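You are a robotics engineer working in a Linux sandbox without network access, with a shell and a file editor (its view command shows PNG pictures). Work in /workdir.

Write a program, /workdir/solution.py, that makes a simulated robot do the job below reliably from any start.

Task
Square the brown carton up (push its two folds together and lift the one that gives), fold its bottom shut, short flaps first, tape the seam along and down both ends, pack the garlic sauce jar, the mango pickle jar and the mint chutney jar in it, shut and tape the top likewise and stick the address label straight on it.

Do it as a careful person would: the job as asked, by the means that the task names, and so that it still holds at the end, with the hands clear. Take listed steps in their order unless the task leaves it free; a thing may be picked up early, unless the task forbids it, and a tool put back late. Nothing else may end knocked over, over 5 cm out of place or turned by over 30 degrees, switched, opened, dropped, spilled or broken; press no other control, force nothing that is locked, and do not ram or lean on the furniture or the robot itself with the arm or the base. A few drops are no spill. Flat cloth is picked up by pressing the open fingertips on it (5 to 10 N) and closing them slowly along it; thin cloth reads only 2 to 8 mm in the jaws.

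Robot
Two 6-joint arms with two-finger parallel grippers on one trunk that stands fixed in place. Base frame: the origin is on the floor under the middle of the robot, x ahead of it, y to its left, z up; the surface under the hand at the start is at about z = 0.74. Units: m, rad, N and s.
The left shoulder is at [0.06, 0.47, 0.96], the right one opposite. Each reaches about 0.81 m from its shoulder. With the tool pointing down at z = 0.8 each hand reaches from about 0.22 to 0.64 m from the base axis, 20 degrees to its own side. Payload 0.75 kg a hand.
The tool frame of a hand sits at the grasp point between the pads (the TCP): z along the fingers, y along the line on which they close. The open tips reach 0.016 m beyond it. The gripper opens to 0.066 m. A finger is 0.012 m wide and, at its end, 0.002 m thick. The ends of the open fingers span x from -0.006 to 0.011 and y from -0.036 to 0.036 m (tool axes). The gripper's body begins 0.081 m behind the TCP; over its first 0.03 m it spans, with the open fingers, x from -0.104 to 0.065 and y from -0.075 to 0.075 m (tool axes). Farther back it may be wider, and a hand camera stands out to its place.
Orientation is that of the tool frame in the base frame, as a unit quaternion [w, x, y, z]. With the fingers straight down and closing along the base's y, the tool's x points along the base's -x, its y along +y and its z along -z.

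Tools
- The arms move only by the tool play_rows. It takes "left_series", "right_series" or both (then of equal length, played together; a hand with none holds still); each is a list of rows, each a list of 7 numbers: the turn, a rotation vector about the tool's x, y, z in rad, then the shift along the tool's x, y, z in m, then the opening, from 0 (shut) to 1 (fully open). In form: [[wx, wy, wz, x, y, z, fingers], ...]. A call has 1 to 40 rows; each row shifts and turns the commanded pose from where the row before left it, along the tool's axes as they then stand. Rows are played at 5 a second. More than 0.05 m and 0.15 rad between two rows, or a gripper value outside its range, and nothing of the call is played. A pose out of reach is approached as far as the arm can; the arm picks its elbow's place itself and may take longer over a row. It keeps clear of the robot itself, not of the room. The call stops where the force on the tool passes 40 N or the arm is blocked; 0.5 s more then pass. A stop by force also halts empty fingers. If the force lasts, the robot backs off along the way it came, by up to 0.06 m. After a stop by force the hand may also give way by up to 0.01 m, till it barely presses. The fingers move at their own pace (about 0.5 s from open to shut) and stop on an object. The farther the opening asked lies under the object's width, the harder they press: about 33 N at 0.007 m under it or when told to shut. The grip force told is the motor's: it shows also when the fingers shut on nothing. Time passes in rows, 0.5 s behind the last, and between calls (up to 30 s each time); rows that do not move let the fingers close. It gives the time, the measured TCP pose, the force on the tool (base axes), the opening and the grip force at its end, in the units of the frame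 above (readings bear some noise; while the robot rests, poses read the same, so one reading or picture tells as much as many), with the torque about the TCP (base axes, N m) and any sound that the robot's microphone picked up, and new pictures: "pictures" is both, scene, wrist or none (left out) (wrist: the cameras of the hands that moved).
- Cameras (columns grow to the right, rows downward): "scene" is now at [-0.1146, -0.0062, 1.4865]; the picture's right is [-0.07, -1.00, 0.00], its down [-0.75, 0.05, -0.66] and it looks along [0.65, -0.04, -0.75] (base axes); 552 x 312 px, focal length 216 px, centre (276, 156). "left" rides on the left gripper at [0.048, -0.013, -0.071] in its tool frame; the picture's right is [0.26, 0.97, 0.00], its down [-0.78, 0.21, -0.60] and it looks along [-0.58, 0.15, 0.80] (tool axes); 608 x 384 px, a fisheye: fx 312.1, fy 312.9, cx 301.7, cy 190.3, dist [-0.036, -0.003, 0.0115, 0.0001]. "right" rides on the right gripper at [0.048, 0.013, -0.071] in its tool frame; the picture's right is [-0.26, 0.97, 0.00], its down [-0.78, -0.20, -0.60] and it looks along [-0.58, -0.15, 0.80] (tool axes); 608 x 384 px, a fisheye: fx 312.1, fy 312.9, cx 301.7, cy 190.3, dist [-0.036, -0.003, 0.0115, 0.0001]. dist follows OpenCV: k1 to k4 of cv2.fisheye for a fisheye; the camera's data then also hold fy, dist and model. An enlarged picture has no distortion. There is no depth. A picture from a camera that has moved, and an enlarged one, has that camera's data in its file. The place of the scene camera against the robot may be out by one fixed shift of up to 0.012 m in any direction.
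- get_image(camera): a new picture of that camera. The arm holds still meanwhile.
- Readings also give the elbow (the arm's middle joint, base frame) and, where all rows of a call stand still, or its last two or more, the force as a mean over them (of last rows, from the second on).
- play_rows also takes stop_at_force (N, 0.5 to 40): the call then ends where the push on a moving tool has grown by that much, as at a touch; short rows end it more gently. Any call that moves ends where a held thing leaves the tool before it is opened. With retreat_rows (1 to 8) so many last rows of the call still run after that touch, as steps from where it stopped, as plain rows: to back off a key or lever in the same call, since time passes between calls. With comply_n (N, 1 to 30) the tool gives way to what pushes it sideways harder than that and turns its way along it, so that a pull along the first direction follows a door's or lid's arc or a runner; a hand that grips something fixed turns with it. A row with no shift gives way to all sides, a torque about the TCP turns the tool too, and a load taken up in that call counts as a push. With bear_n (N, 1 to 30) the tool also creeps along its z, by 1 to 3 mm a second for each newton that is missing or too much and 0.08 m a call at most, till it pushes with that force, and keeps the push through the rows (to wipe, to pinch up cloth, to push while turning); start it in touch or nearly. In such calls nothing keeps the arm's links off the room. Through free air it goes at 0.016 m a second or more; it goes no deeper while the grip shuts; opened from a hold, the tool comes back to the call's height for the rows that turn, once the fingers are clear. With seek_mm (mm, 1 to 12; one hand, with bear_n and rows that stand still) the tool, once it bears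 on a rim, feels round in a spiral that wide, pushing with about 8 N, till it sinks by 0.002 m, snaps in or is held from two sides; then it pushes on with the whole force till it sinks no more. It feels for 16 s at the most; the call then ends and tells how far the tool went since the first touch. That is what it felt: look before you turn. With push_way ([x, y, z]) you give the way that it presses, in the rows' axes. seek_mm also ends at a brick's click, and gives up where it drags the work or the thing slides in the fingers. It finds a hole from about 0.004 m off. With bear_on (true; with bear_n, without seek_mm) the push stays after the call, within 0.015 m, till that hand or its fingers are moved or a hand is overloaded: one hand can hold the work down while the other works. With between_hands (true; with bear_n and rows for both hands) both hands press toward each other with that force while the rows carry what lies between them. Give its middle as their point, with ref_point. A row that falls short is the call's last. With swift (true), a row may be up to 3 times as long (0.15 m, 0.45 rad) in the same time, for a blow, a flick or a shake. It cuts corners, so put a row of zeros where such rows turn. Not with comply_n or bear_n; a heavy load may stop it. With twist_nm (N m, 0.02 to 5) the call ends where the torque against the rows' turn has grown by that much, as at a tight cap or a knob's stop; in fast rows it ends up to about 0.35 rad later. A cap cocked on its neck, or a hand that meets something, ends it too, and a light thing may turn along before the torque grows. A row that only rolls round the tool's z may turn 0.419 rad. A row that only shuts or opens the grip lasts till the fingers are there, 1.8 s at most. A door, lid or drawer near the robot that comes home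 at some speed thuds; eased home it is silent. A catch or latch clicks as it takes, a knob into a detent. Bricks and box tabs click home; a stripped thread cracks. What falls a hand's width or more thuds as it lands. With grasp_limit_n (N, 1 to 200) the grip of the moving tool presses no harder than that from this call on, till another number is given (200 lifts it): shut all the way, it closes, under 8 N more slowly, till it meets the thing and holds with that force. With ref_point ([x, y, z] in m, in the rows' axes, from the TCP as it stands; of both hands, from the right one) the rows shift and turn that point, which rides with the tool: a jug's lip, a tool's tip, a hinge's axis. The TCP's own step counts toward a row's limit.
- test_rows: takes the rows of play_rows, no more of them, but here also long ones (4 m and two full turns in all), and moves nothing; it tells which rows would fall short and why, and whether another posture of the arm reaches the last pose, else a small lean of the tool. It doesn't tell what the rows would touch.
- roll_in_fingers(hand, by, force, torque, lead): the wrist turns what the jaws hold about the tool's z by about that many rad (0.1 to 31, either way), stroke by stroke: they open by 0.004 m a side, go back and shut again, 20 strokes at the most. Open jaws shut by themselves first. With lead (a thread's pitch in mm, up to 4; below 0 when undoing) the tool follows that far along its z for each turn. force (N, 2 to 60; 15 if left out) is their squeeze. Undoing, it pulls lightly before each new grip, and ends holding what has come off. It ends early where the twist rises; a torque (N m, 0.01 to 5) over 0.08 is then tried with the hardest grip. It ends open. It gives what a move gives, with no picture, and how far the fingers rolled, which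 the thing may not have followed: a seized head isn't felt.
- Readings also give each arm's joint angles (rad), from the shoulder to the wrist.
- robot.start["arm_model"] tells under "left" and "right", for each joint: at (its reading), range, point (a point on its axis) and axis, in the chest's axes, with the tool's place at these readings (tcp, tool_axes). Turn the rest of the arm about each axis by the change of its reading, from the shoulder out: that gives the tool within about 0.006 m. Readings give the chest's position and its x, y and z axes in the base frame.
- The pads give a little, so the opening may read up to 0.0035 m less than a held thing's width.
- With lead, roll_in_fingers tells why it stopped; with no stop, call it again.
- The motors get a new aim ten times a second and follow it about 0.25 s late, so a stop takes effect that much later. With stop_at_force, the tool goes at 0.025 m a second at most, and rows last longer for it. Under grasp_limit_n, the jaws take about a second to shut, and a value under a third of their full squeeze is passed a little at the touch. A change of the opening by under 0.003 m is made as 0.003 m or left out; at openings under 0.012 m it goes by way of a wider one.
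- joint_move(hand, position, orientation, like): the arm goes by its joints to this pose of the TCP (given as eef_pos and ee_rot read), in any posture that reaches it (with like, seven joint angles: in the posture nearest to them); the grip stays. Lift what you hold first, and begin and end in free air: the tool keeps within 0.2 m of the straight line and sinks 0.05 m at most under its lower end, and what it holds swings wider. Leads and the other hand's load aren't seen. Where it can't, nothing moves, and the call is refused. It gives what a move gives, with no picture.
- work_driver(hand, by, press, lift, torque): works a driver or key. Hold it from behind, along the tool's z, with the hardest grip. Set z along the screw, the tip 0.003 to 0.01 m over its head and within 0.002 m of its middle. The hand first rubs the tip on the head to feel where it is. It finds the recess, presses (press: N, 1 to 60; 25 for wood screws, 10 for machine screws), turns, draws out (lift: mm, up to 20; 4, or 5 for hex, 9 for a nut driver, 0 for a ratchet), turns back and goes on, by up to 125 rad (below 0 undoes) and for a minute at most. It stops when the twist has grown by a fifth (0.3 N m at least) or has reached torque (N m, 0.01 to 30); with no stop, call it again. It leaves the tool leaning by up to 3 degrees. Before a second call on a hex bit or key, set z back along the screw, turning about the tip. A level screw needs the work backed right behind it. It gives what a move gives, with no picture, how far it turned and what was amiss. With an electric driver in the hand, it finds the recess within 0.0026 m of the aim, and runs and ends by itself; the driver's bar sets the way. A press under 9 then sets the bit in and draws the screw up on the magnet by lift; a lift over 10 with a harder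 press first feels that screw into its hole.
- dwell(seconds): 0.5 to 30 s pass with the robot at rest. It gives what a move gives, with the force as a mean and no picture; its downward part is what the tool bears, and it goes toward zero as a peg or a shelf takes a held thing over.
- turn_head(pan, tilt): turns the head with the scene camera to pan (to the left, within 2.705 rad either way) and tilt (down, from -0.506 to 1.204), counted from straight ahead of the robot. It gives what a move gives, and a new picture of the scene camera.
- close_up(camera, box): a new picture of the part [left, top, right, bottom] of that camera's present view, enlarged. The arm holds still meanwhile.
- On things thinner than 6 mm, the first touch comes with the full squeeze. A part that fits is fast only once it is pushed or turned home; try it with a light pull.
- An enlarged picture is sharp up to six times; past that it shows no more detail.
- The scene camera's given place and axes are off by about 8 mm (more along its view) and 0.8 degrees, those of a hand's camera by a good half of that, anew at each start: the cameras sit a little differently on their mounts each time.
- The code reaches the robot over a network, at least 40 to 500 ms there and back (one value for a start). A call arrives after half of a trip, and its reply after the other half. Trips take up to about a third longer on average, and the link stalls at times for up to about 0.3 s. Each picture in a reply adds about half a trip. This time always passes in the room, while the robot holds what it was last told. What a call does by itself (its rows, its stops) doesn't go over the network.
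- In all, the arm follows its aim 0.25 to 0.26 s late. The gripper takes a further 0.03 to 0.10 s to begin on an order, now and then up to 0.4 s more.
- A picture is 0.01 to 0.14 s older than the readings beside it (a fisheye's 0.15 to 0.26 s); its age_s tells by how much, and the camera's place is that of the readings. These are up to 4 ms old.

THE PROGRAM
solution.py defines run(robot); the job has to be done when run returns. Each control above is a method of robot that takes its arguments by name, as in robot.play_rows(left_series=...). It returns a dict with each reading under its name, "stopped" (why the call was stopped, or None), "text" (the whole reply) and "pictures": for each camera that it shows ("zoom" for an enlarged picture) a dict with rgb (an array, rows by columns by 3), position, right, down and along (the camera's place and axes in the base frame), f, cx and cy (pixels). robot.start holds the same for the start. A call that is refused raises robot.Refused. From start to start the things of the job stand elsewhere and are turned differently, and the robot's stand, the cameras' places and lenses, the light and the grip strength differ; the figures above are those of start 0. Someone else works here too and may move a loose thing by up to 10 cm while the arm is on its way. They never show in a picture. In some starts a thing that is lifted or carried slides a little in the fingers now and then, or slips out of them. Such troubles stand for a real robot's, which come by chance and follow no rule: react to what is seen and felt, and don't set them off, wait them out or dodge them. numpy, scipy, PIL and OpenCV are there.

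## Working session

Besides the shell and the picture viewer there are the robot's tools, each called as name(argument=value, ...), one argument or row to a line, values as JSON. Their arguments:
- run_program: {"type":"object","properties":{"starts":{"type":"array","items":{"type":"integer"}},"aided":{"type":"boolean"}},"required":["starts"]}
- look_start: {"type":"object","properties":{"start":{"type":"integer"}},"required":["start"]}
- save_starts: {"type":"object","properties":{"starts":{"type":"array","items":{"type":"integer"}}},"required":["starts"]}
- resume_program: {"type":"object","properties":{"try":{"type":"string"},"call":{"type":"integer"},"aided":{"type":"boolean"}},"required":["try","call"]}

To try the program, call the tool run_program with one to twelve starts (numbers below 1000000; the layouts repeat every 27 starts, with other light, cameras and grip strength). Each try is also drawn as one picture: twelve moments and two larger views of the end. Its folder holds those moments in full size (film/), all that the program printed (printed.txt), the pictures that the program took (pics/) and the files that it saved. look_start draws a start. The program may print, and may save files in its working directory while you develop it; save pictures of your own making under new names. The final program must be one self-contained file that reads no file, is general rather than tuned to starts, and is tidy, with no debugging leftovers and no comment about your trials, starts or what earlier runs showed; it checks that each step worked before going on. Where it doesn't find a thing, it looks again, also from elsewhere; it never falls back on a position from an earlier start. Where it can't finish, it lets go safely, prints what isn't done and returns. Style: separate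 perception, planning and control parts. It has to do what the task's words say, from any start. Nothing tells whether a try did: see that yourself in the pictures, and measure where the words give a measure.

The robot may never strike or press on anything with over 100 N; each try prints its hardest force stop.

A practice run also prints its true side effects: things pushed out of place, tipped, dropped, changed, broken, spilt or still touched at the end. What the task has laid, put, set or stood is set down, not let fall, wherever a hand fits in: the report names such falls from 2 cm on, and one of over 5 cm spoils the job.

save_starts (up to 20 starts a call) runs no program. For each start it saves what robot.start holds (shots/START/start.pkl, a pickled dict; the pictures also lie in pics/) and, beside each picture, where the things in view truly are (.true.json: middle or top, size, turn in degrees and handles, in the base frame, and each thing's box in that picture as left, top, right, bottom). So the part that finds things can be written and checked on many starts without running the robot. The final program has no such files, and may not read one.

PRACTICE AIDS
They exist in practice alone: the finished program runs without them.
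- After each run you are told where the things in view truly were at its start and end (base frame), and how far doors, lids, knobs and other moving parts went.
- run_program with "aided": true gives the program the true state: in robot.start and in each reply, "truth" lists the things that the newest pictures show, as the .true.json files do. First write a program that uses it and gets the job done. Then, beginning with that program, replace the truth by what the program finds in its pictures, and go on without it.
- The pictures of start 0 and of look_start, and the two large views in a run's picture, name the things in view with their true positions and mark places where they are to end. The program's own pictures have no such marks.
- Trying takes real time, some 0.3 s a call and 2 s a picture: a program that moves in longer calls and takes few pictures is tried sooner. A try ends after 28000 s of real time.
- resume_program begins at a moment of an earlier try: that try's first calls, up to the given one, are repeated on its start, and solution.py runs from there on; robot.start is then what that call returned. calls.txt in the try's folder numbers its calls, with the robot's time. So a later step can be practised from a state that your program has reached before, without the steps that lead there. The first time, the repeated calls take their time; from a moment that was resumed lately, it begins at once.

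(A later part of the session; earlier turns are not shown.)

```bash
cd /workdir && cat src/a_geometry.py src/b_control.py
```

```text
import itertools
import re

import cv2
import numpy as np
from scipy.optimize import least_squares
from scipy.spatial.transform import Rotation

# ======================================================================
# Geometry
# ======================================================================

X, Y, Z = np.eye(3)
HANDS = ("left", "right")


class Trouble(Exception):
    """A step could not be done."""


def unit(v):
    v = np.asarray(v, float)
    return v / np.linalg.norm(v)


def level(v):
    """The horizontal unit vector under v."""
    return unit([v[0], v[1], 0.0])


def rot(axis, degrees):
    return Rotation.from_rotvec(unit(axis) * np.radians(degrees)).as_matrix()


def rot_exp(v):
    return Rotation.from_rotvec(np.asarray(v, float)).as_matrix()


def rot_log(R):
    return Rotation.from_matrix(R).as_rotvec()


def heading(degrees):
    return rot(Z, degrees) @ X


def yaw_of(v):
    return float(np.degrees(np.arctan2(v[1], v[0])))


def pose(p, R):
    T = np.eye(4)
    T[:3, :3], T[:3, 3] = R, p
    return T


def axes(z, y=None, x=None):
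    """Tool axes with the fingers along z, and y or x as near as can be to the one given."""
    z = unit(z)
    if y is None:
        y = np.cross(z, x)
    y = np.asarray(y, float)
    y = unit(y - z * (y @ z))
    return np.column_stack([np.cross(y, z), y, z])


def lean(toward, degrees):
    """A finger direction that points down and, by this angle, toward a level direction."""
    t = np.radians(degrees)
    return np.asarray(toward) * np.sin(t) - Z * np.cos(t)


def put(spot, point, R):
    """The tool pose with axes R that brings a spot of the tool to a point of the room."""
    return pose(np.asarray(point) - R @ np.asarray(spot, float), R)


def apply(T, p):
    return np.asarray(p, float) @ T[:3, :3].T + T[:3, 3]


def shifted(T, d):
    return pose(T[:3, 3] + d, T[:3, :3])


def turned(T, R, about):
    return pose(about + R @ (T[:3, 3] - about), R @ T[:3, :3])


def blend(A, B, t):
    turn = rot_log(A[:3, :3].T @ B[:3, :3])
    return pose(A[:3, 3] + (B[:3, 3] - A[:3, 3]) * t, A[:3, :3] @ rot_exp(turn * t))


def apart(A, B):
    """Distance and angle between two poses."""
    return np.linalg.norm(B[:3, 3] - A[:3, 3]), np.linalg.norm(rot_log(A[:3, :3].T @ B[:3, :3]))


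# ======================================================================
# Arm model
# ======================================================================

SHOULDER = {"left": np.array([0.06, 0.47, 0.96]), "right": np.array([0.06, -0.47, 0.96])}
MIRROR = {"left": -1.0, "right": 1.0}
UPPER_ARM, FOREARM, HAND_LENGTH, ELBOW_SET = 0.3059, 0.300, 0.1997, np.arctan2(0.06, 0.3)
JOINT_LOW = np.array([-3.054, -1.815, 0.035, -3.054, -1.8326, -3.054])
JOINT_HIGH = np.array([3.054, 1.2217, 3.106, 3.054, 2.199, 3.054])
JOINT_STIFFNESS = np.array([300.0, 350.0, 380.0, 90.0, 90.0, 15.0])
JAW = 0.066
TIP = 0.016


def _rz(a):
    c, s = np.cos(a), np.sin(a)
    return np.array([[c, -s, 0], [s, c, 0], [0, 0, 1]])


def _ry(a):
    c, s = np.cos(a), np.sin(a)
    return np.array([[c, 0, s], [0, 1, 0], [-s, 0, c]])


def links(hand, q):
    """Elbow, wrist and tool pose at the joint angles q."""
    m = MIRROR[hand]
    waist = _rz(m * q[0])
    elbow = SHOULDER[hand] + waist @ _ry(q[1] + ELBOW_SET)[:, 2] * UPPER_ARM
    fore = waist @ _ry(q[1] + q[2])
    wrist = elbow + fore[:, 2] * FOREARM
    R = fore @ _rz(m * q[3]) @ _ry(q[4]) @ _rz(m * q[5])
    return elbow, wrist, pose(wrist + R[:, 2] * HAND_LENGTH, R)


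def forward(hand, q):
    return links(hand, q)[2]


def postures(hand, T):
    """The joint angles that reach a pose: wrist bent forward first, then backward."""
    m = MIRROR[hand]
    d = T[:3, 3] - T[:3, 2] * HAND_LENGTH - SHOULDER[hand]
    reach = np.linalg.norm(d)
    if not 0.12 < reach < UPPER_ARM + FOREARM - 0.002:
        return []
    waist, pitch = np.arctan2(d[1], d[0]), np.arctan2(np.hypot(d[0], d[1]), d[2])
    upper = pitch - np.arccos((UPPER_ARM**2 + reach**2 - FOREARM**2) / (2 * UPPER_ARM * reach))
    fore = pitch + np.arccos((FOREARM**2 + reach**2 - UPPER_ARM**2) / (2 * FOREARM * reach))
    M = (_rz(waist) @ _ry(fore)).T @ T[:3, :3]
    return [np.array([m * waist, upper - ELBOW_SET, fore - upper + ELBOW_SET,
                      m * np.arctan2(s * M[1, 2], s * M[0, 2]), s * np.arccos(np.clip(M[2, 2], -1, 1)),
                      m * np.arctan2(s * M[2, 1], -s * M[2, 0])]) for s in (1, -1)]


def inverse(hand, T, near):
    """The joint angles for a pose that follow on from the angles near, or None."""
    found = postures(hand, T)
    for q in found:
        q[[3, 5]] += 2 * np.pi * np.round((near - q)[[3, 5]] / (2 * np.pi))
    return min(found, key=lambda q: np.abs(q - near).sum(), default=None)


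def within_limits(q, margin=0.09):
    return q is not None and (q > JOINT_LOW + margin).all() and (q < JOINT_HIGH - margin).all()


def joint_lag(hand, q):
    """How far the soft joints rest from their command: the sag, and half the friction band."""
    m = MIRROR[hand]
    elbow, wrist, T = links(hand, q)
    out = _rz(m * q[0])[:, 0]
    upper, fore, tool = (elbow - SHOULDER[hand]) @ out, (wrist - elbow) @ out, T[:3, 2] @ out
    frame = _rz(m * q[0]) @ _ry(q[1] + q[2])
    weight = np.cross(T[:3, 2], -Z)
    sag = [0.0, 2 + 66 * upper + 42 * fore + 4 * tool, 4.0,
           6 * m * weight @ frame[:, 2], 6 * weight @ (frame @ _rz(m * q[3]))[:, 1], 0.0]
    band = [3.0, 10.4 + 28 * upper + 15.7 * fore, 7.5, 3.3, 4.6, 3.4]
    return np.array(sag) * 1e-3, np.array(band) * 1e-3


def jacobian(hand, q, spot=(0, 0, 0)):
    """How a spot of the tool shifts (first three rows) and the tool turns with each joint."""
    T, columns = forward(hand, q), []
    for d in np.eye(6) * 1e-5:
        U = forward(hand, q + d)
        columns.append(np.r_[apply(U, spot) - apply(T, spot), rot_log(U[:3, :3] @ T[:3, :3].T)])
    return np.column_stack(columns) / 1e-5
from a_geometry import *

# ======================================================================
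# Control
# ======================================================================

ROW_SHIFT, ROW_TURN, ROWS_PER_CALL = 0.049, 0.147, 40


class Arm:
    """What one arm has been told, where it is meant to be, its joints' zero errors and the state of their friction."""

    def __init__(self, hand):
        self.hand = hand
        self.command = None
        self.aim = None
        self.way = np.zeros(6)
        self.trim = np.zeros(6)
        self.zero = np.zeros(6)
        self.opening = 1.0
        self.burden = None

    def command_for(self, q):
        """The pose to command so that the joints come to rest at q."""
        self.way = np.clip(self.way + (q - self.aim) / 0.002, -1, 1)
        self.aim = q
        sag, band = joint_lag(self.hand, q)
        if self.burden:
            weight, spot = self.burden
            sag -= weight * jacobian(self.hand, q, spot)[2] / JOINT_STIFFNESS
        wanted = q - self.zero - sag + self.way * band - self.trim
        return forward(self.hand, np.clip(wanted, JOINT_LOW + 0.005, JOINT_HIGH - 0.005))


class Arms:
    """Moves both arms along joint paths and makes up for their sag and friction."""

    def __init__(self, robot):
        self.robot = robot
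        self.reading = robot.start
        self.arm = {h: Arm(h) for h in HANDS}
        self.halted = None
        self.heard = []
        for h in HANDS:
            self.arm[h].opening = min(1.0, self.gap(h) / JAW)
            self.anchor(h)

    # ---- readings

    def take(self, reply):
        if "left_eef_pos" in reply:
            self.reading = reply
        for sounds in re.findall(r"heard: (.*)", reply["text"]):
            self.heard += sounds.split(", ")
        return reply

    def read_joints(self, hand):
        return np.array(self.reading[hand + "_joint angles"])[[0, 1, 3, 4, 5, 6]]

    def read_pose(self, hand):
        w, x, y, z = self.reading[hand + "_ee_rot"]
        return pose(self.reading[hand + "_eef_pos"], Rotation.from_quat([x, y, z, w]).as_matrix())

    def joints(self, hand):
        return self.read_joints(hand) + self.arm[hand].zero

    def pose(self, hand):
        return forward(hand, self.joints(hand))

    def set_zero(self, hand, zero):
        arm = self.arm[hand]
        arm.aim, arm.zero = arm.aim + zero - arm.zero, zero

    def aim(self, hand):
        return forward(hand, self.arm[hand].aim)

    def miss(self, hand):
        """From where the tool is meant to be to where it is."""
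        return self.pose(hand)[:3, 3] - self.aim(hand)[:3, 3]

    def gap(self, hand):
        return self.reading[hand + "_finger_gap"]

    # ---- motion

    def anchor(self, hand):
        """Make the arm's commanded pose known again by sending it to where it is."""
        T = self.read_pose(hand)
        self._send(hand, T, self.read_joints(hand))
        self._restart(hand, T)

    def _send(self, hand, T, q):
        x, y, z, w = Rotation.from_matrix(T[:3, :3]).as_quat()
        try:
            return not self.take(self.robot.joint_move(hand=hand, position=T[:3, 3].tolist(), orientation=[w, x, y, z],
                                                       like=np.insert(q, 2, 0.0).tolist()))["stopped"]
        except self.robot.Refused:
            return False

    def _restart(self, hand, command):
        arm = self.arm[hand]
        arm.command, arm.aim, arm.way = command, self.joints(hand), np.zeros(6)

    def play(self, paths, loose=True, **options):
        """Play lists of (joint angles, opening), one for each moving hand. False if the arms were halted.

        With loose, the fingers are not meant to hold anything, so it is no halt when something leaves them."""
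        rows, steps_of_rows = {h: [] for h in paths}, []
        for i in range(max(map(len, paths.values()))):
            steps = {h: path[min(i, len(path) - 1)] for h, path in paths.items()}
            goals = {h: self.arm[h].command_for(q) for h, (q, _) in steps.items()}
            spans = [apart(self.arm[h].command, T) for h, T in goals.items()]
            parts = int(max(max(d / ROW_SHIFT, a / ROW_TURN) for d, a in spans)) + 1
            steps_of_rows += [i] * parts
            for h, goal in goals.items():
                arm = self.arm[h]
                arm.opening = float(np.clip(steps[h][1], 0, 1))
                for k in range(parts):
                    T = blend(arm.command, goal, 1 / (parts - k))
                    D = np.linalg.inv(arm.command) @ T
                    rows[h].append([*rot_log(D[:3, :3]).tolist(), *D[:3, 3].tolist(), arm.opening])
                    arm.command = T
        self.halted = None
        for i in range(0, len(steps_of_rows), ROWS_PER_CALL):
            series = {h + "_series": r[i:i + ROWS_PER_CALL] for h, r in rows.items()}
            reply = self.take(self.robot.play_rows(**series, **options))
            if reply["stopped"] or "out of reach" in reply["text"]:
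                self.halted = reply["stopped"] or "out of reach"
                for h in paths:
                    self.anchor(h)
                row = re.search(r"row (\d+)", self.halted)
                if loose and row and "left the tool" in self.halted:
                    step = steps_of_rows[min(i + int(row[1]), len(steps_of_rows) - 1)]
                    return self.play({h: path[min(step, len(path) - 1):] for h, path in paths.items()}, **options)
                return False
        return True

    def solve(self, hand, poses):
        """The joint path through these poses from the arm's present aim."""
        q, path = self.arm[hand].aim, []
        for T in poses:
            q = inverse(hand, T, q)
            if not within_limits(q, 0.0):
                raise Trouble(f"the {hand} hand cannot reach {T[:3, 3].round(3)}")
            path.append(q)
        return path

    def bearing(self, hand, poses, forces, spot=(0, 0, TIP)):
        """The poses to lead the soft arm through so that a spot of the tool, stopped at the poses given, presses with these forces."""
        forces = np.broadcast_to(forces, (len(poses), 3))
        return [forward(hand, q + force @ jacobian(hand, q, spot)[:3] / JOINT_STIFFNESS) for q, force in zip(self.solve(hand, poses), forces)]

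    def follow(self, left=None, right=None, grips=None, **options):
        """Lead the hands through lists of poses, a row for each; grips holds an opening or a list of them."""
        paths = {}
        for h, poses in zip(HANDS, (left, right)):
            grip = (grips or {}).get(h)
            if poses is None and grip is None:
                continue
            qs = self.solve(h, poses) if poses is not None else [self.arm[h].aim]
            grip = self.arm[h].opening if grip is None else grip
            paths[h] = list(zip(qs, np.broadcast_to(grip, len(qs))))
        return self.play(paths, **options)

    def move(self, left=None, right=None, speed=0.2, grips=None, **options):
        """Move the hands along straight lines, so that they arrive together."""
        goals = {h: [T] for h, T in zip(HANDS, (left, right)) if T is not None}
        return self.trace(**goals, speed=speed, grips=grips, **options)

    def trace(self, left=None, right=None, speed=0.2, grips=None, **options):
        """Lead the hands through lists of poses of equal length, on straight lines between them; grips may hold such lists too."""
        ways = {h: [self.aim(h)] + list(poses) for h, poses in zip(HANDS, (left, right)) if poses is not None}
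        lines, marks = {h: [] for h in ways}, [0]
        for i in range(len(next(iter(ways.values()))) - 1):
            spans = [apart(w[i], w[i + 1]) for w in ways.values()]
            n = int(max(max(d * 5 / speed, a / 0.13) for d, a in spans)) + 1
            for h, w in ways.items():
                lines[h] += [blend(w[i], w[i + 1], (k + 1) / n) for k in range(n)]
            marks.append(marks[-1] + n)
        grips = {h: g if np.isscalar(g) else np.interp(np.arange(marks[-1]) + 1, marks, [self.arm[h].opening, *g])
                 for h, g in (grips or {}).items()}
        return self.follow(**lines, grips=grips, **options)

    def swing(self, left=None, right=None, grips=None):
        """Move the arms by their joints, through lists of joint angles."""
        paths = {}
        for h, stops in zip(HANDS, (left, right)):
            if stops is None:
                continue
            q, path = self.arm[h].aim, []
            self.arm[h].trim = np.zeros(6)
            for goal in stops:
                samples = [forward(h, q + (goal - q) * t) for t in np.linspace(0, 1, 11)]
                pace = max(max(d / 0.04, a / 0.13) for d, a in map(apart, samples, samples[1:])) * 10
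                n = int(max(pace, np.abs(goal - q).max() / 0.2)) + 1
                path += [q + (goal - q) * (i + 1) / n for i in range(n)]
                q = goal
            paths[h] = [(q, (grips or {}).get(h, self.arm[h].opening)) for q in path]
        return self.play(paths)

    def grip(self, left=None, right=None, **options):
        wanted = {h: g for h, g in zip(HANDS, (left, right)) if g is not None}
        return self.play({h: [(self.arm[h].aim, g)] for h, g in wanted.items()}, **options)

    def settle(self, hand, back=0.01 * Z, within=0.0015, along=None, tries=4):
        """Bring a hand in free air to its aim: learn what it misses by, draw back and come again."""
        arm, goal = self.arm[hand], self.aim(hand)
        for _ in range(tries):
            miss = self.miss(hand)
            if (np.linalg.norm(miss) if along is None else abs(miss @ along)) < within:
                return True
            arm.trim += 0.7 * (self.joints(hand) - arm.aim)
            self.follow(**{hand: [shifted(goal, back * k) for k in (1, 0.4, 0)]})
        return False

    def insist(self, goals, ways, most=0.02, rounds=2):
        """Lead hands that work against something past their goals, along these ways, by as much as they have stayed behind."""
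        lead = dict.fromkeys(goals, 0.0)
        for _ in range(rounds):
            for h, T in goals.items():
                lead[h] = float(np.clip(lead[h] + (T[:3, 3] - self.pose(h)[:3, 3]) @ ways[h], 0, most))
            self.move(**{h: shifted(T, lead[h] * ways[h]) for h, T in goals.items()}, speed=0.05)
        return lead

    def rest(self, *hands):
        """Let hands stay where they are, held by their joints' friction and pressing on nothing."""
        for h in hands:
            self.arm[h].aim, self.arm[h].way = self.joints(h), np.zeros(6)
        self.play({h: [(self.arm[h].aim, self.arm[h].opening)] for h in hands})
```

```bash
cd /workdir && cat src/c_space.py src/d_plan.py
```

```text
from a_geometry import *

# ======================================================================
# Planning: free space
# ======================================================================

TABLE = 0.74


class Block:
    """A box that the arms keep clear of."""

    def __init__(self, T, size):
        self.T, self.half = T, np.asarray(size, float) / 2

    def distance(self, points):
        d = np.abs((points - self.T[:3, 3]) @ self.T[:3, :3]) - self.half
        return np.linalg.norm(np.maximum(d, 0), axis=1) + np.minimum(d.max(axis=1), 0)


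class Post(Block):
    """An upright cylinder that the arms keep clear of."""

    def __init__(self, foot, radius, height):
        super().__init__(pose(foot + Z * height / 2, np.eye(3)), [2 * radius, 2 * radius, height])

    def distance(self, points):
        p = points - self.T[:3, 3]
        d = np.column_stack([np.hypot(p[:, 0], p[:, 1]), np.abs(p[:, 2])]) - self.half[1:]
        return np.linalg.norm(np.maximum(d, 0), axis=1) + np.minimum(d.max(axis=1), 0)


def standing(middle, yaw, size):
    """A block that stands on the table."""
    return Block(pose([middle[0], middle[1], TABLE + size[2] / 2], rot(Z, yaw)), size)


PLATFORM = Block(pose([-0.125, 0, 0.7], np.eye(3)), [0.6, 1.24, 0.28])
TABLE_TOP = Block(pose([0.7, 0, TABLE - 0.1], np.eye(3)), [1.1, 3.0, 0.2])

FINGER_BALLS = np.array([[0.0, 0.001, 0.010, 0.006], [0.0, 0.005, -0.006, 0.011], [0.0, 0.017, -0.064, 0.016]]
                        + [[s * x, y, z, 0.012] for s in (-1, 1) for x, y, z in ((0.009, 0.012, -0.027), (0.016, 0.017, -0.05))])
HAND_BALLS = np.array([[0, y, -0.088, 0.02] for y in (-0.04, -0.013, 0.013, 0.04)]
                      + [[x, y, -0.087, 0.013] for x in (-0.009, 0.009) for y in (-0.064, 0.064)]
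                      + [[0.052, y, -0.081, 0.013] for y in (-0.013, 0.013)]
                      + [[x, y, z, 0.015] for x, z in ((-0.094, -0.11), (-0.075, -0.121)) for y in (-0.009, 0.009)]
                      + [[-0.045, 0, -0.128, 0.016], [-0.005, 0, -0.118, 0.028], [0, 0, -0.16, 0.032], [0, 0, -0.2, 0.04]])
FINGERS = 2 * len(FINGER_BALLS)


def hand_balls(T, opening, load=None):
    """Balls (x, y, z, radius) that fill a hand at this pose, the fingers first, and what it holds."""
    finger = FINGER_BALLS + [0, opening * JAW / 2, 0, 0]
    balls = np.vstack([finger, finger * [1, -1, 1, 1], HAND_BALLS] + ([] if load is None else [load]))
    return np.column_stack([apply(T, balls[:, :3]), balls[:, 3]])


def arm_balls(hand, q, opening, load=None):
    elbow, wrist, T = links(hand, q)
    t = np.linspace(0, 1, 7)[:, None]
    line = np.vstack([wrist + t[1:] * (elbow - wrist), elbow + t[1:5] * (SHOULDER[hand] - elbow)])
    return np.vstack([hand_balls(T, opening, load), np.column_stack([line, np.full(len(line), 0.038)])])


def room_gap(balls, blocks):
    return min((float((b.distance(balls[:, :3]) - balls[:, 3]).min()) for b in blocks), default=1.0)


def ball_gap(a, b):
    return float((np.linalg.norm(a[:, None, :3] - b[:, :3], axis=2) - a[:, 3:] - b[:, 3]).min())


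def own_gap(hand, balls):
    """How far a hand and its load are from the platform and from the foot and upper part of their own arm."""
    foot = np.array([[*(SHOULDER[hand] - k * Z), r] for k, r in ((0, 0.06), (0.07, 0.08))])
    return min(room_gap(balls, [PLATFORM]), ball_gap(balls[:-10], np.vstack([foot, balls[-3:]])))


def ease(hand, q):
    """How far a posture is from the arm's limits, in rad: joint ends, full stretch and a straight wrist."""
    return min((q - JOINT_LOW).min(), (JOINT_HIGH - q).min(), (q[2] - 0.42) * 0.7, abs(q[4]) * 0.7)


def joint_paths(hand, poses):
    """The unbroken joint paths through a list of poses, one for each way of the wrist."""
    found = []
    for q in postures(hand, poses[0]):
        path = [q]
        for T in poses[1:]:
            q = inverse(hand, T, path[-1])
            if q is None or np.abs(q - path[-1]).max() > 1.2:
                break
            path.append(q)
        if len(path) == len(poses) and all(within_limits(q) for q in path):
            found.append(path)
    return found


def between(a, b, step=0.08):
    n = int(np.abs((b - a) * [1.5, 1.5, 1, 0.6, 0.6, 0.4]).max() / step) + 2
    return [a + (b - a) * t for t in np.linspace(0, 1, n)]


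def find_route(start, goal, gap, wanted=0.03):
    """Joint angles to pass on the way to a goal so that gap(q) stays near what is wanted or what the ends allow."""
    ends = [(q, min(gap(q), wanted)) for q in (start, goal)]

    def free(a, b):
        for q in between(a, b):
            needed = min(wanted, *(g + 0.03 * np.abs(q - e).max() for e, g in ends)) - 0.004
            if gap(q) < needed:
                return False
        return True

    if free(start, goal):
        return [goal]
    rng = np.random.default_rng(0)
    trees = [[[start]], [[goal]]]
    for turn in range(600):
        grown, other = trees[turn % 2], trees[1 - turn % 2]
        mix = rng.uniform()
        q = start * mix + goal * (1 - mix) + [0, -0.3, -0.1, 0, 0, 0] + rng.normal(size=6) * (0.2 + turn / 600)
        q = np.clip(q, JOINT_LOW + 0.1, JOINT_HIGH - 0.1)
        branch = min(grown, key=lambda b: np.abs(b[-1] - q).sum() + 0.5 * len(b))
        if gap(q) < wanted or not free(branch[-1], q):
            continue
        grown.append(branch + [q])
        for rest in sorted(other, key=lambda b: np.abs(b[-1] - q).sum() + 0.5 * len(b))[:2]:
            if free(q, rest[-1]):
                route = grown[-1] + rest[::-1]
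                return (route if turn % 2 == 0 else route[::-1])[1:]
    raise Trouble("there is no free way for the arm")
from c_space import *

# ======================================================================
# Planning: the carton and the tape gun
# ======================================================================

HINGE_LONG, HINGE_SHORT, CARD = 0.21, 0.14, 0.0037
HALF = np.array([HINGE_LONG / 2 + CARD, HINGE_SHORT / 2 + CARD, 0.0505])
FLAP, SLOT = 0.0705, 0.003
FAR, RIGHT, NEAR, LEFT = range(4)
OUTWARD = (Y, X, -Y, -X)
OPEN, AJAR, SHUT = (0, 0, 0, 0), (45, 88, 45, 88), (90, 90, 90, 90)


class Carton:
    """The carton's pose, the angle between its walls and the fold angles of its flaps, by side.

    Its frame lies in the middle of its walls, x along it to the right. The upper flaps are those at +z."""

    def __init__(self, K, lower=OPEN, upper=OPEN, square=90.0):
        self.K, self.lower, self.upper, self.square = K, lower, upper, square

    def but(self, **changes):
        return Carton(**{**vars(self), **changes})

    def panels(self):
        """Poses and half sizes of the four walls, the lower flaps and the upper flaps."""
        e = HINGE_SHORT / 2 * heading(-self.square)
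        corners = [-e - X * HINGE_LONG / 2, -e + X * HINGE_LONG / 2, e + X * HINGE_LONG / 2, e - X * HINGE_LONG / 2]
        poses, halves = np.tile(np.eye(4), (12, 1, 1)), np.zeros((12, 3))
        for i in range(4):
            a, b = corners[i], corners[(i + 1) % 4]
            length = np.linalg.norm(b - a)
            along = (b - a) / length
            out = np.array([-along[1], along[0], 0])
            middle, height = (a + b) / 2 + out * CARD / 2, HALF[2] - CARD * (i % 2)
            poses[i, :3], halves[i] = np.column_stack([along, out, Z, middle]), [length / 2, CARD / 2, height]
            for k, end, angles in ((4, -1, self.lower), (8, 1, self.upper)):
                t = np.radians(angles[i])
                up, face = end * Z * np.cos(t) - out * np.sin(t), out * np.cos(t) + end * Z * np.sin(t)
                poses[k + i, :3] = np.column_stack([along * end, face, up, middle + end * height * Z + up * FLAP / 2])
                halves[k + i] = [length / 2 - SLOT, CARD / 2, FLAP / 2]
        return self.K @ poses, halves

    def ends(self):
        """How far the flaps stand out below and above the walls."""
        return [FLAP * np.cos(np.radians(min(angles))) + CARD / 2 * (min(angles) > 10) for angles in (self.lower, self.upper)]

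    def block(self):
        """One block round all of it."""
        below, above = self.ends()
        return Block(self.K @ pose([0, 0, (above - below) / 2], np.eye(3)), 2 * HALF + [0, 0, above + below])

    def blocks(self):
        """A block for the walls and the lower flaps, and one for each upper flap that stands up."""
        poses, halves = self.panels()
        return [self.but(upper=SHUT).block()] + [Block(T, 2 * h) for T, h, a in zip(poses[8:], halves[8:], self.upper) if a < 80]

    def resting_height(self):
        """How high its middle is when it rests on the table with its present axes."""
        (below, above), up = self.ends(), self.K[2, :3]
        return TABLE + np.abs(up[:2]) @ HALF[:2] + max(up[2] * (HALF[2] + below), -up[2] * (HALF[2] + above))

    def placed(self, middle, yaw, roll=0.0):
        """The carton at rest at this place, rolled about its length from standing."""
        carton = self.but(K=pose([middle[0], middle[1], 0], rot(Z, yaw) @ rot(X, roll)))
        carton.K[2, 3] = carton.resting_height()
        return carton

    def turned_over(self):
        """The same carton, told from its other end."""
        lower, upper = ([a[NEAR], a[RIGHT], a[FAR], a[LEFT]] for a in (self.upper, self.lower))
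        return Carton(self.K @ pose([0, 0, 0], rot(X, 180)), lower, upper, 180 - self.square)

    def yaw(self):
        return yaw_of(self.K[:3, 0])

    def path_to(self, goal, roll=0.0, height=0.13):
        """The carton's states as it is slid to a goal or, with a roll about its length, lifted, rolled and set down."""
        start, yaw = self.K, (goal.yaw() - self.yaw() + 180) % 360 - 180
        path = []
        for t in np.linspace(0, 1, int(max(abs(roll) / 15, abs(yaw) / 12, 1)) + 2):
            state = self.but(K=pose(start[:3, 3] * (1 - t) + goal.K[:3, 3] * t, rot(Z, yaw * t) @ start[:3, :3] @ rot(X, roll * t)))
            if roll:
                state.K[2, 3] = max(state.resting_height() + 0.02, TABLE + height)
            path.append(state)
        return [self] + path + [goal] if roll else path


# The gun's frame lies in its middle: x from the handle to the nose, z from its side plate to its roll.
ROLLER, GUN_WEIGHT = np.array([0.1415, -0.0505, 0.0]), 4.5
GUN_BALLS = np.array([[0.035 + 0.03 * np.cos(t), 0.008 + 0.03 * np.sin(t), 0, 0.031] for t in np.radians(np.arange(0, 360, 60))]
                     + [[0.1415, -0.0505, z, 0.014] for z in (-0.016, 0.016)] + [[0.105, -0.035, z, 0.02] for z in (-0.012, 0.012)]
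                     + [[x, -0.017, 0, 0.018] for x in (-0.05, -0.08, -0.11, -0.14)])


GUN_GRIP = pose([-0.04, -0.017, -0.007], axes(lean(X, 35), y=-Y))


JAR_RADIUS, JAR_HEIGHT = 0.024, 0.066
JAR_BALLS = np.array([[0, 0, z, JAR_RADIUS] for z in (0.018, 0.046)])


def jar_grip(slant):
    """The tool's pose over a jar's foot when it holds the lid."""
    return put([0, 0, 0.008], (JAR_HEIGHT - 0.014) * Z, axes(lean(-X, slant), x=X))


def jar_post(foot):
    return Post(foot, JAR_RADIUS, JAR_HEIGHT)


def held_balls(grip, balls):
    return np.column_stack([apply(np.linalg.inv(grip), balls[:, :3]), balls[:, 3]])


# ======================================================================
# Planning: the hands' ways
# ======================================================================

class Way:
    """A joint path for one hand and how good it is: 1 with room and ease to spare, under 0 if it cannot be taken."""

    def __init__(self, hand, poses, path, opening, load, merit, note):
        self.hand, self.poses, self.path, self.merit, self.note = hand, poses, path, merit, note
        self.grips = list(np.broadcast_to(opening, len(poses)))
        self.balls = [arm_balls(hand, q, g, load) for q, g in zip(path, self.grips)]


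def find_ways(hand, choices, opening, blocks, work=None, load=None, tight=None):
    """Ways for (poses, cost, note) choices, the best first.

    For each pose, work holds blocks that only fingers and load may touch, and tight holds blocks that the fingers pass closely."""
    ways = []
    for poses, cost, note in choices:
        for path in joint_paths(hand, poses):
            merit = min(min(ease(hand, q) for q in path) / 0.25, 1.0)
            if merit < 0:
                continue
            way = Way(hand, poses, path, opening, load, merit, note)
            gaps = [room_gap(np.vstack(way.balls), blocks)] + [own_gap(hand, b) for b in way.balls]
            for i, balls in enumerate(way.balls):
                gaps.append(0.01 + room_gap(balls[FINGERS:FINGERS + len(HAND_BALLS)], [TABLE_TOP] + (work[i] if work else [])))
                gaps.append(3 * room_gap(balls[:FINGERS], tight[i] if tight else []))
            way.merit = min(merit, min(gaps) / 0.03)
            if way.merit > 0:
                way.merit -= cost
                ways.append(way)
    return best_first(ways)


def best_first(ways):
    return sorted(ways, key=lambda w: -w.merit)


def best_pair(choices, most=12):
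    """Of pairs of lists of left and right ways, the best two ways that keep the arms apart when they are taken in step."""
    best = None
    for a, b in itertools.chain(*(itertools.product(lefts[:most], rights[:most]) for lefts, rights in choices)):
        merit = min(a.merit, b.merit) + 0.2 * max(a.merit, b.merit)
        if best is None or merit > best[0]:
            gap = min(ball_gap(p, q) for p, q in zip(a.balls, b.balls))
            merit += min(gap / 0.03 - 1, 0)
            if gap > 0 and (best is None or merit > best[0]):
                best = (merit, a, b)
    if best is None:
        raise Trouble("the hands find no way round the carton")
    return best[1:]


def way_beside(ways, balls):
    """The best of these ways that keeps clear of the other arm's balls."""
    for way in ways:
        way.merit += min(ball_gap(np.vstack(way.balls), balls) / 0.03 - 1, 0)
    ways = [way for way in best_first(ways) if ball_gap(np.vstack(way.balls), balls) > 0.005]
    if not ways:
        raise Trouble("the hands are in each other's way")
    return ways[0]


def on_end_wall(carton, side, spot, R, gap):
    normal = side * carton.K[:3, 0]
    return put([0, 0, TIP], apply(carton.K, [side * HALF[0], *spot]) + normal * (gap + 0.006 * abs(R[:, 0] @ normal)), R)


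def squeeze_steps(path):
    """The carton's state and the fingertips' distance from it as the hands come, carry it and leave."""
    return list(zip([path[0]] * 2 + path + [path[-1]] * 2, [0.03, 0.01] + [0.0] * len(path) + [0.01, 0.03]))


def plan_roll(path, blocks):
    """Ways for rolling the carton between its end walls: open fingertips, square to one wall, turn it, and shut ones are its pivot."""
    steps, spot = squeeze_steps(path), (-0.028, 0.006)
    work = [c.blocks() for c, _ in steps]
    turners, pivots = [], []
    for hand, side in zip(HANDS, (-1, 1)):
        turning, resting = [], []
        for turn, tilt in itertools.product(range(0, 360, 45), (-8, 0, 8)):
            R = axes(-side * X, x=Z) @ rot(Z, turn) @ rot(Y, tilt)
            turning.append(([on_end_wall(c, side, spot, c.K[:3, :3] @ R, gap) for c, gap in steps], 0.02 * abs(tilt), (turn, tilt)))
        for tilt, turn, flip in itertools.product((45, 60), (-60, -30, 0, 30, 60), (1, -1)):
            R = axes(rot(X, turn) @ lean(-side * X, 90 - tilt), x=flip * X)
            resting.append(([on_end_wall(c, side, spot, rot(Z, c.yaw()) @ R, gap) for c, gap in steps], 0.002 * (abs(turn) + tilt - 45), (tilt, turn, flip)))
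        turners.append(find_ways(hand, turning, 0.8, blocks, work))
        pivots.append(find_ways(hand, resting, 0.0, blocks, work))
    return best_pair([(turners[0], pivots[1]), (pivots[0], turners[1])])


def plan_pinch(path, flaps, asides, blocks):
    """Ways for moving the carton by one of these flaps, told by their panels, pinched so far from its middle."""
    states, ways = [path[0]] + path + [path[-1]], []
    panels = [c.panels() for c in states]
    for hand, flap in itertools.product(HANDS, flaps):
        choices = []
        for slant, flip, aside in itertools.product(range(-60, 61, 15), (1, -1), asides):
            R = axes(rot(Y, slant) @ -Z, y=flip * Y)
            G = put([0, 0, TIP], [-aside * np.sign(R[0, 2] + 1e-6), 0, FLAP / 2 - 0.026], R)
            back = shifted(G, 0.045 * Z + 0.02 * (Z - R[:, 2]) * (aside > 0))
            holds = [back] + [G] * len(path) + [back]
            choices.append(([poses[flap] @ T for (poses, _), T in zip(panels, holds)], 0.003 * abs(slant) + aside, (flap, slant, flip, aside)))
        others = [[Block(T, 2 * h) for i, (T, h) in enumerate(zip(*p)) if i != flap] for p in panels]
        ways += find_ways(hand, choices, 0.45, blocks, [c.blocks() for c in states], tight=others)
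    return best_first(ways)


def plan_jar(hand, foot, slant, blocks, beside):
    """Ways down to a jar that stands, or is to stand, on this spot, beside other jars."""
    choices = []
    for turn in range(0, 360, 15):
        T = pose(foot, rot(Z, turn)) @ jar_grip(slant)
        choices.append(([shifted(T, 0.09 * Z), T], 0.001 * abs(rot_log(T[:3, :3].T @ axes(-Z, x=SHOULDER[hand] - foot))[2]), turn))
    return find_ways(hand, choices, 1.0, blocks, [beside] * 2, tight=[beside] * 2)


def plan_packing(carton, blocks):
    """For each of three spots in the carton, the right hand's way down to it. Near the ends, the jar is tipped to make room for the hand."""
    poses, halves = carton.panels()
    walls = [Block(poses[i], 2 * halves[i]) for i in (0, 1, 2, 3, 8, 9, 10, 11)]
    ways, packed = [], []
    for x, y, side in ((0.0, 0.034, -1), (0.05, 0.033, 1), (-0.05, 0.033, 1)):
        foot, choices = np.array([x, side * y, CARD * (1.5 if x else 0.5) - HALF[2]]), []
        for turn, slant, tip in itertools.product((20, 25, 30) if x else (-20, -10, 0, 10, 20), (16, 20, 24), (6, 10) if x else (0,)):
            J = carton.K @ pose(foot, rot(Y, -tip * np.sign(x)) @ rot(Z, -side * (90 + turn * (np.sign(x) or 1))))
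            T = J @ jar_grip(slant)
            room = min(room_gap(hand_balls(shifted(T, h * Z), 0.9), walls) for h in (0, 0.02, 0.04, 0.06))
            choices.append(([shifted(T, h * Z) for h in (0.19, 0.1, 0.0)], 0.01 * tip - 100 * room, (slant, apply(carton.K, foot), round(room, 4), turn, tip)))
        ways += find_ways("right", choices, 0.9, blocks, [packed] * 3, tight=[packed] * 3)[:1]
        packed = packed + [jar_post(apply(carton.K, foot))]
    if len(ways) < 3:
        raise Trouble("the hand cannot reach into the carton")
    return ways


def plan_relay(slants, blocks, edge):
    """A free spot where the left hand can stand a jar and the right hand can take it at each of these slants."""
    spots = [np.array([x, y, TABLE]) for x in np.arange(edge + 0.045, 0.5, 0.02) for y in np.arange(-0.1, 0.11, 0.02)]
    spots = [p for p in spots if room_gap(np.array([[*p, JAR_RADIUS]]), blocks) > 0.03]
    best = (0.0, None)
    for p in sorted(spots, key=lambda p: max(np.linalg.norm(p - s) for s in SHOULDER.values()))[:25]:
        merit = min(max([w.merit for w in plan_jar(hand, p, slant, blocks, [])], default=0.0)
                    for hand, slant in [("left", 20)] + [("right", s) for s in set(slants)])
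        best = max(best, (merit, p), key=lambda b: b[0])
        if merit > 0.7:
            break
    if best[1] is None:
        raise Trouble("there is no spot where a jar can change hands")
    return best[1]


class Lid:
    """Hand poses for work on the upper end of the standing carton. Its frame lies in the middle of the rim."""

    # The tape's track: the roller's place along and over the lid, the handle's rise, and the push along and upward.
    STROKE = ((0.155, 0.03, 115, 0, 0), (0.135, -0.048, 122, 0, 0),
              (0.1207, -0.048, 122, -5, 0),
              (0.1207, -0.003, 116, -4.5, 0), (0.1227, 0.018, 105, 0, 0), (0.104, 0.024, 90, 0, 0), (0.102, 0.014, 85, 0, -7),
              (0.08, 0.014, 81, 0, -8), (0.06, 0.014, 76, 0, -8), (0.04, 0.014, 72, 0, -8),
              (0.01, 0.014, 65, 0, -8), (-0.03, 0.014, 56, 0, -7), (-0.08, 0.014, 46, 0, -6),
              (-0.108, 0.014, 42, 0, -6), (-0.118, 0.018, 36, 0, 0), (-0.131, 0.01, 28, 0, 0), (-0.131, -0.008, 28, 0, 0),
              (-0.1207, -0.008, 28, 5.5, 0), (-0.127, -0.01, 28, 0, 0), (-0.127, -0.024, 28, 0, 0), (-0.1207, -0.026, 28, 5.5, 0),
              (-0.1207, -0.051, 28, 5.5, 0),
              (-0.135, -0.047, 34, 0, 0), (-0.17, 0.05, 50, 0, 0))
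    FIRST, TACKED, CROSSED, OVER, LAST = 2, 10, 13, 17, 21

    def __init__(self, carton, half_turn=False):
        self.carton = carton.but(K=carton.K @ pose([0, 0, 0], rot(Z, 180 * half_turn)))
        self.T = self.carton.K @ pose(HALF[2] * Z, np.eye(3))

    def blocks(self, angles):
        return self.carton.but(upper=angles).blocks()

    @staticmethod
    def on_flap(side, angle, radius):
        """A point on the outer face of a flap that is folded by this angle, and the face's normal."""
        out, t = OUTWARD[side], np.radians(angle)
        hinge = out * (HALF[1 - side % 2] - CARD / 2) - Z * CARD * (side % 2)
        normal = out * np.cos(t) + Z * np.sin(t)
        return hinge + radius * (Z * np.cos(t) - out * np.sin(t)) + normal * CARD / 2, normal

    def touch(self, point, normal, R, finger=0.0):
        return self.T @ put([0, finger, TIP], point + normal * 0.006 * abs(R[:, 0] @ normal), R)

    def fold(self, side, angles, flip, radius=0.052):
        """Fingertips that lead a flap through these angles, always nearly square to it, from a pose clear of it."""
        out, poses = OUTWARD[side], []
        for angle, gap in [(angles[0], 0.04)] + [(a, 0.0) for a in angles]:
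            point, normal = self.on_flap(side, angle, radius)
            poses.append(self.touch(point + gap * normal, normal, axes(lean(-out, np.interp(angle, [0, 60, 90], [78, 30, 15])), x=flip * out)))
        return poses

    def hook(self, flip, rise):
        """Poses, openings and flap angles as one finger holds the right flap down and the other starts the far flap over it."""
        keys = [((0.064, 0.028, 0.1), (0.09, 0.122), 14, 0), ((0.064, 0.028, 0.03), (0.09, 0.052), 14, 0),
                ((0.064, 0.028, -0.008), (0.09, 0.014), 14, 0), ((0.064, 0.026, -0.009), (0.072, 0.031), 14, 0),
                ((0.064, 0.016, -0.011), (0.053, 0.03), 8, 25), ((0.064, 0.006, -0.013), (0.031, 0.027), 0, 48),
                ((0.064, 0.014, -0.003), (0.06, 0.036), 0, 20), ((0.066, 0.012, 0.02), (0.068, 0.05), 0, 20), ((0.075, 0.008, 0.11), (0.064, 0.14), 0, 20)]
        poses, grips = [], []
        for inner, outer, yaw, _ in keys:
            z = lean(-heading(yaw), 90 - rise)
            span = np.r_[0, np.subtract(outer, inner[1:])]
            span[0] = -(span @ z) / z[0]
            gap = min(np.linalg.norm(span), JAW)
            poses.append(self.T @ put([0, -flip * gap / 2, TIP], inner, axes(z, y=flip * span)))
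            grips.append(gap / JAW)
        return poses, grips, [key[3] for key in keys]

    def shut(self, flip, rise, yaw):
        """Poses and flap angles as the shut fingers, coming from the right, lead the far flap down and leave it."""
        R = axes(lean(-heading(yaw), 90 - rise), y=flip * rot(Z, yaw) @ Y)
        poses, angles = [], (25, 25, 40, 55, 70, 85, 100, 55)
        for angle, gap in zip(angles, (0.04, 0.012, 0, 0, 0, 0, 0, 0.05)):
            point, normal = self.on_flap(FAR, angle, 0.054)
            poses.append(self.touch(point + gap * normal + X * 0.012 * (angle / 90) ** 2, normal, R))
        return poses, angles

    def holds(self, spots, turns, above):
        """Choices of open fingertips over and on the lid, leaning this many degrees round from its length."""
        choices = []
        for (x, y), turn, slant, flip in itertools.product(spots, turns, (25, 40, 50, 60), (1, -1)):
            R = axes(lean(heading(turn), slant), y=flip * heading(turn + 90))
            choices.append(([self.touch(np.array([x, y, CARD / 2 + h]), Z, R) for h in (above, 0.0)], 0.005 * slant, (x, y, turn, slant, flip)))
        return choices

    def stroke(self, grip):
        """Poses of the hand that leads the gun up the right wall, over the lid and down the left wall, and the roller's pushes."""
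        poses, pushes = [], []
        for x, z, rise, along, up in self.STROKE:
            gun = put(ROLLER, [x, 0, z], rot(Y, rise) @ np.column_stack([X, Z, -Y]))
            poses.append(self.T @ gun @ grip)
            pushes.append(self.T[:3, :3] @ [along, 0, up])
        return poses, pushes


def plan_gun(gun, grip, blocks):
    """The right hand's way down to the gun's handle; a little askew where the wrist would be at its end."""
    choices = []
    for askew in (0, -4, 4, -8, 8, -12, 12):
        T = gun @ grip
        T = turned(T, rot(Z, askew), T[:3, 3])
        above = turned(T, rot(gun[:3, 1], -18), T[:3, 3])
        choices.append(([shifted(above, 0.11 * Z), shifted(T, 0.03 * Z), T], 0.03 * abs(askew), askew))
    ways = find_ways("right", choices, 0.75, blocks)
    if not ways:
        raise Trouble("the tape gun's place is out of reach")
    return ways[0]


def plan_shorts(carton, blocks):
    """Ways for folding both short flaps down and leaving them."""
    lid, angles = Lid(carton), (0, 15, 30, 45, 60, 75, 90, 102, 75, 55)
    work = [lid.blocks((0, a, 0, a)) for a in (0, *angles, 55)]
    ways = []
    for hand, side in zip(HANDS, (LEFT, RIGHT)):
        strokes = [lid.fold(side, angles, flip) for flip in (1, -1)]
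        ways.append(find_ways(hand, [(poses + [shifted(poses[-1], 0.08 * Z)], 0, None) for poses in strokes], 0.8, blocks, work))
    return best_pair([ways])


def plan_hooks(carton, blocks):
    """Ways for starting both long flaps over the short ones."""
    ways = []
    for hand in HANDS:
        lid, found = Lid(carton, hand == "left"), []
        for flip, rise in itertools.product((1, -1), (33, 38, 43)):
            poses, grips, angles = lid.hook(flip, rise)
            work = [lid.blocks((a, 60 if i < 2 else 90, a, 90)) for i, a in enumerate(angles)]
            found += find_ways(hand, [(poses, 0.01 * rise, (flip, rise))], grips, blocks, work)
        ways.append(best_first(found))
    return best_pair([ways])


def plan_longs(carton, blocks):
    """Ways for folding both long flaps down and leaving them."""
    ways = []
    for hand in HANDS:
        lid, found = Lid(carton, hand == "left"), []
        for note in itertools.product((1, -1), (35, 45), (0, 15, 30)):
            poses, angles = lid.shut(*note)
            found += find_ways(hand, [(poses, 0.005 * abs(note[2] - 20), note)], 0.0, blocks, [lid.blocks((a, 90, a, 90)) for a in angles])
        ways.append(best_first(found))
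    return best_pair([ways])


def plan_taping(carton, grip, blocks):
    """The gun hand's way, and the other hand's ways for holding the flaps shut at first and the carton still at last."""
    lid = Lid(carton)
    flat = lid.blocks(SHUT)
    strokes = find_ways("right", [(lid.stroke(grip)[0], 0, None)], 0.33, blocks, [flat] * len(lid.STROKE), held_balls(grip, GUN_BALLS))
    if not strokes:
        raise Trouble("the gun cannot be led over the carton")
    stroke = strokes[0]
    first = [(p, cost + 0.01 * abs(note[2]), note) for p, cost, note in lid.holds([(-0.035, 0), (-0.06, 0)], (-15, 0, 15), 0.09)]
    last = lid.holds([(x, y) for x in (-0.04, 0.0, 0.03) for y in (0.02, 0.05)], (-110, -90, -70, -50), 0.04)
    return (stroke, way_beside(find_ways("left", first, 1.0, blocks, [flat] * 2), np.vstack(stroke.balls[:lid.TACKED])),
            way_beside(find_ways("left", last, 1.0, blocks, [flat] * 2), np.vstack(stroke.balls[lid.CROSSED - 1:])))
```

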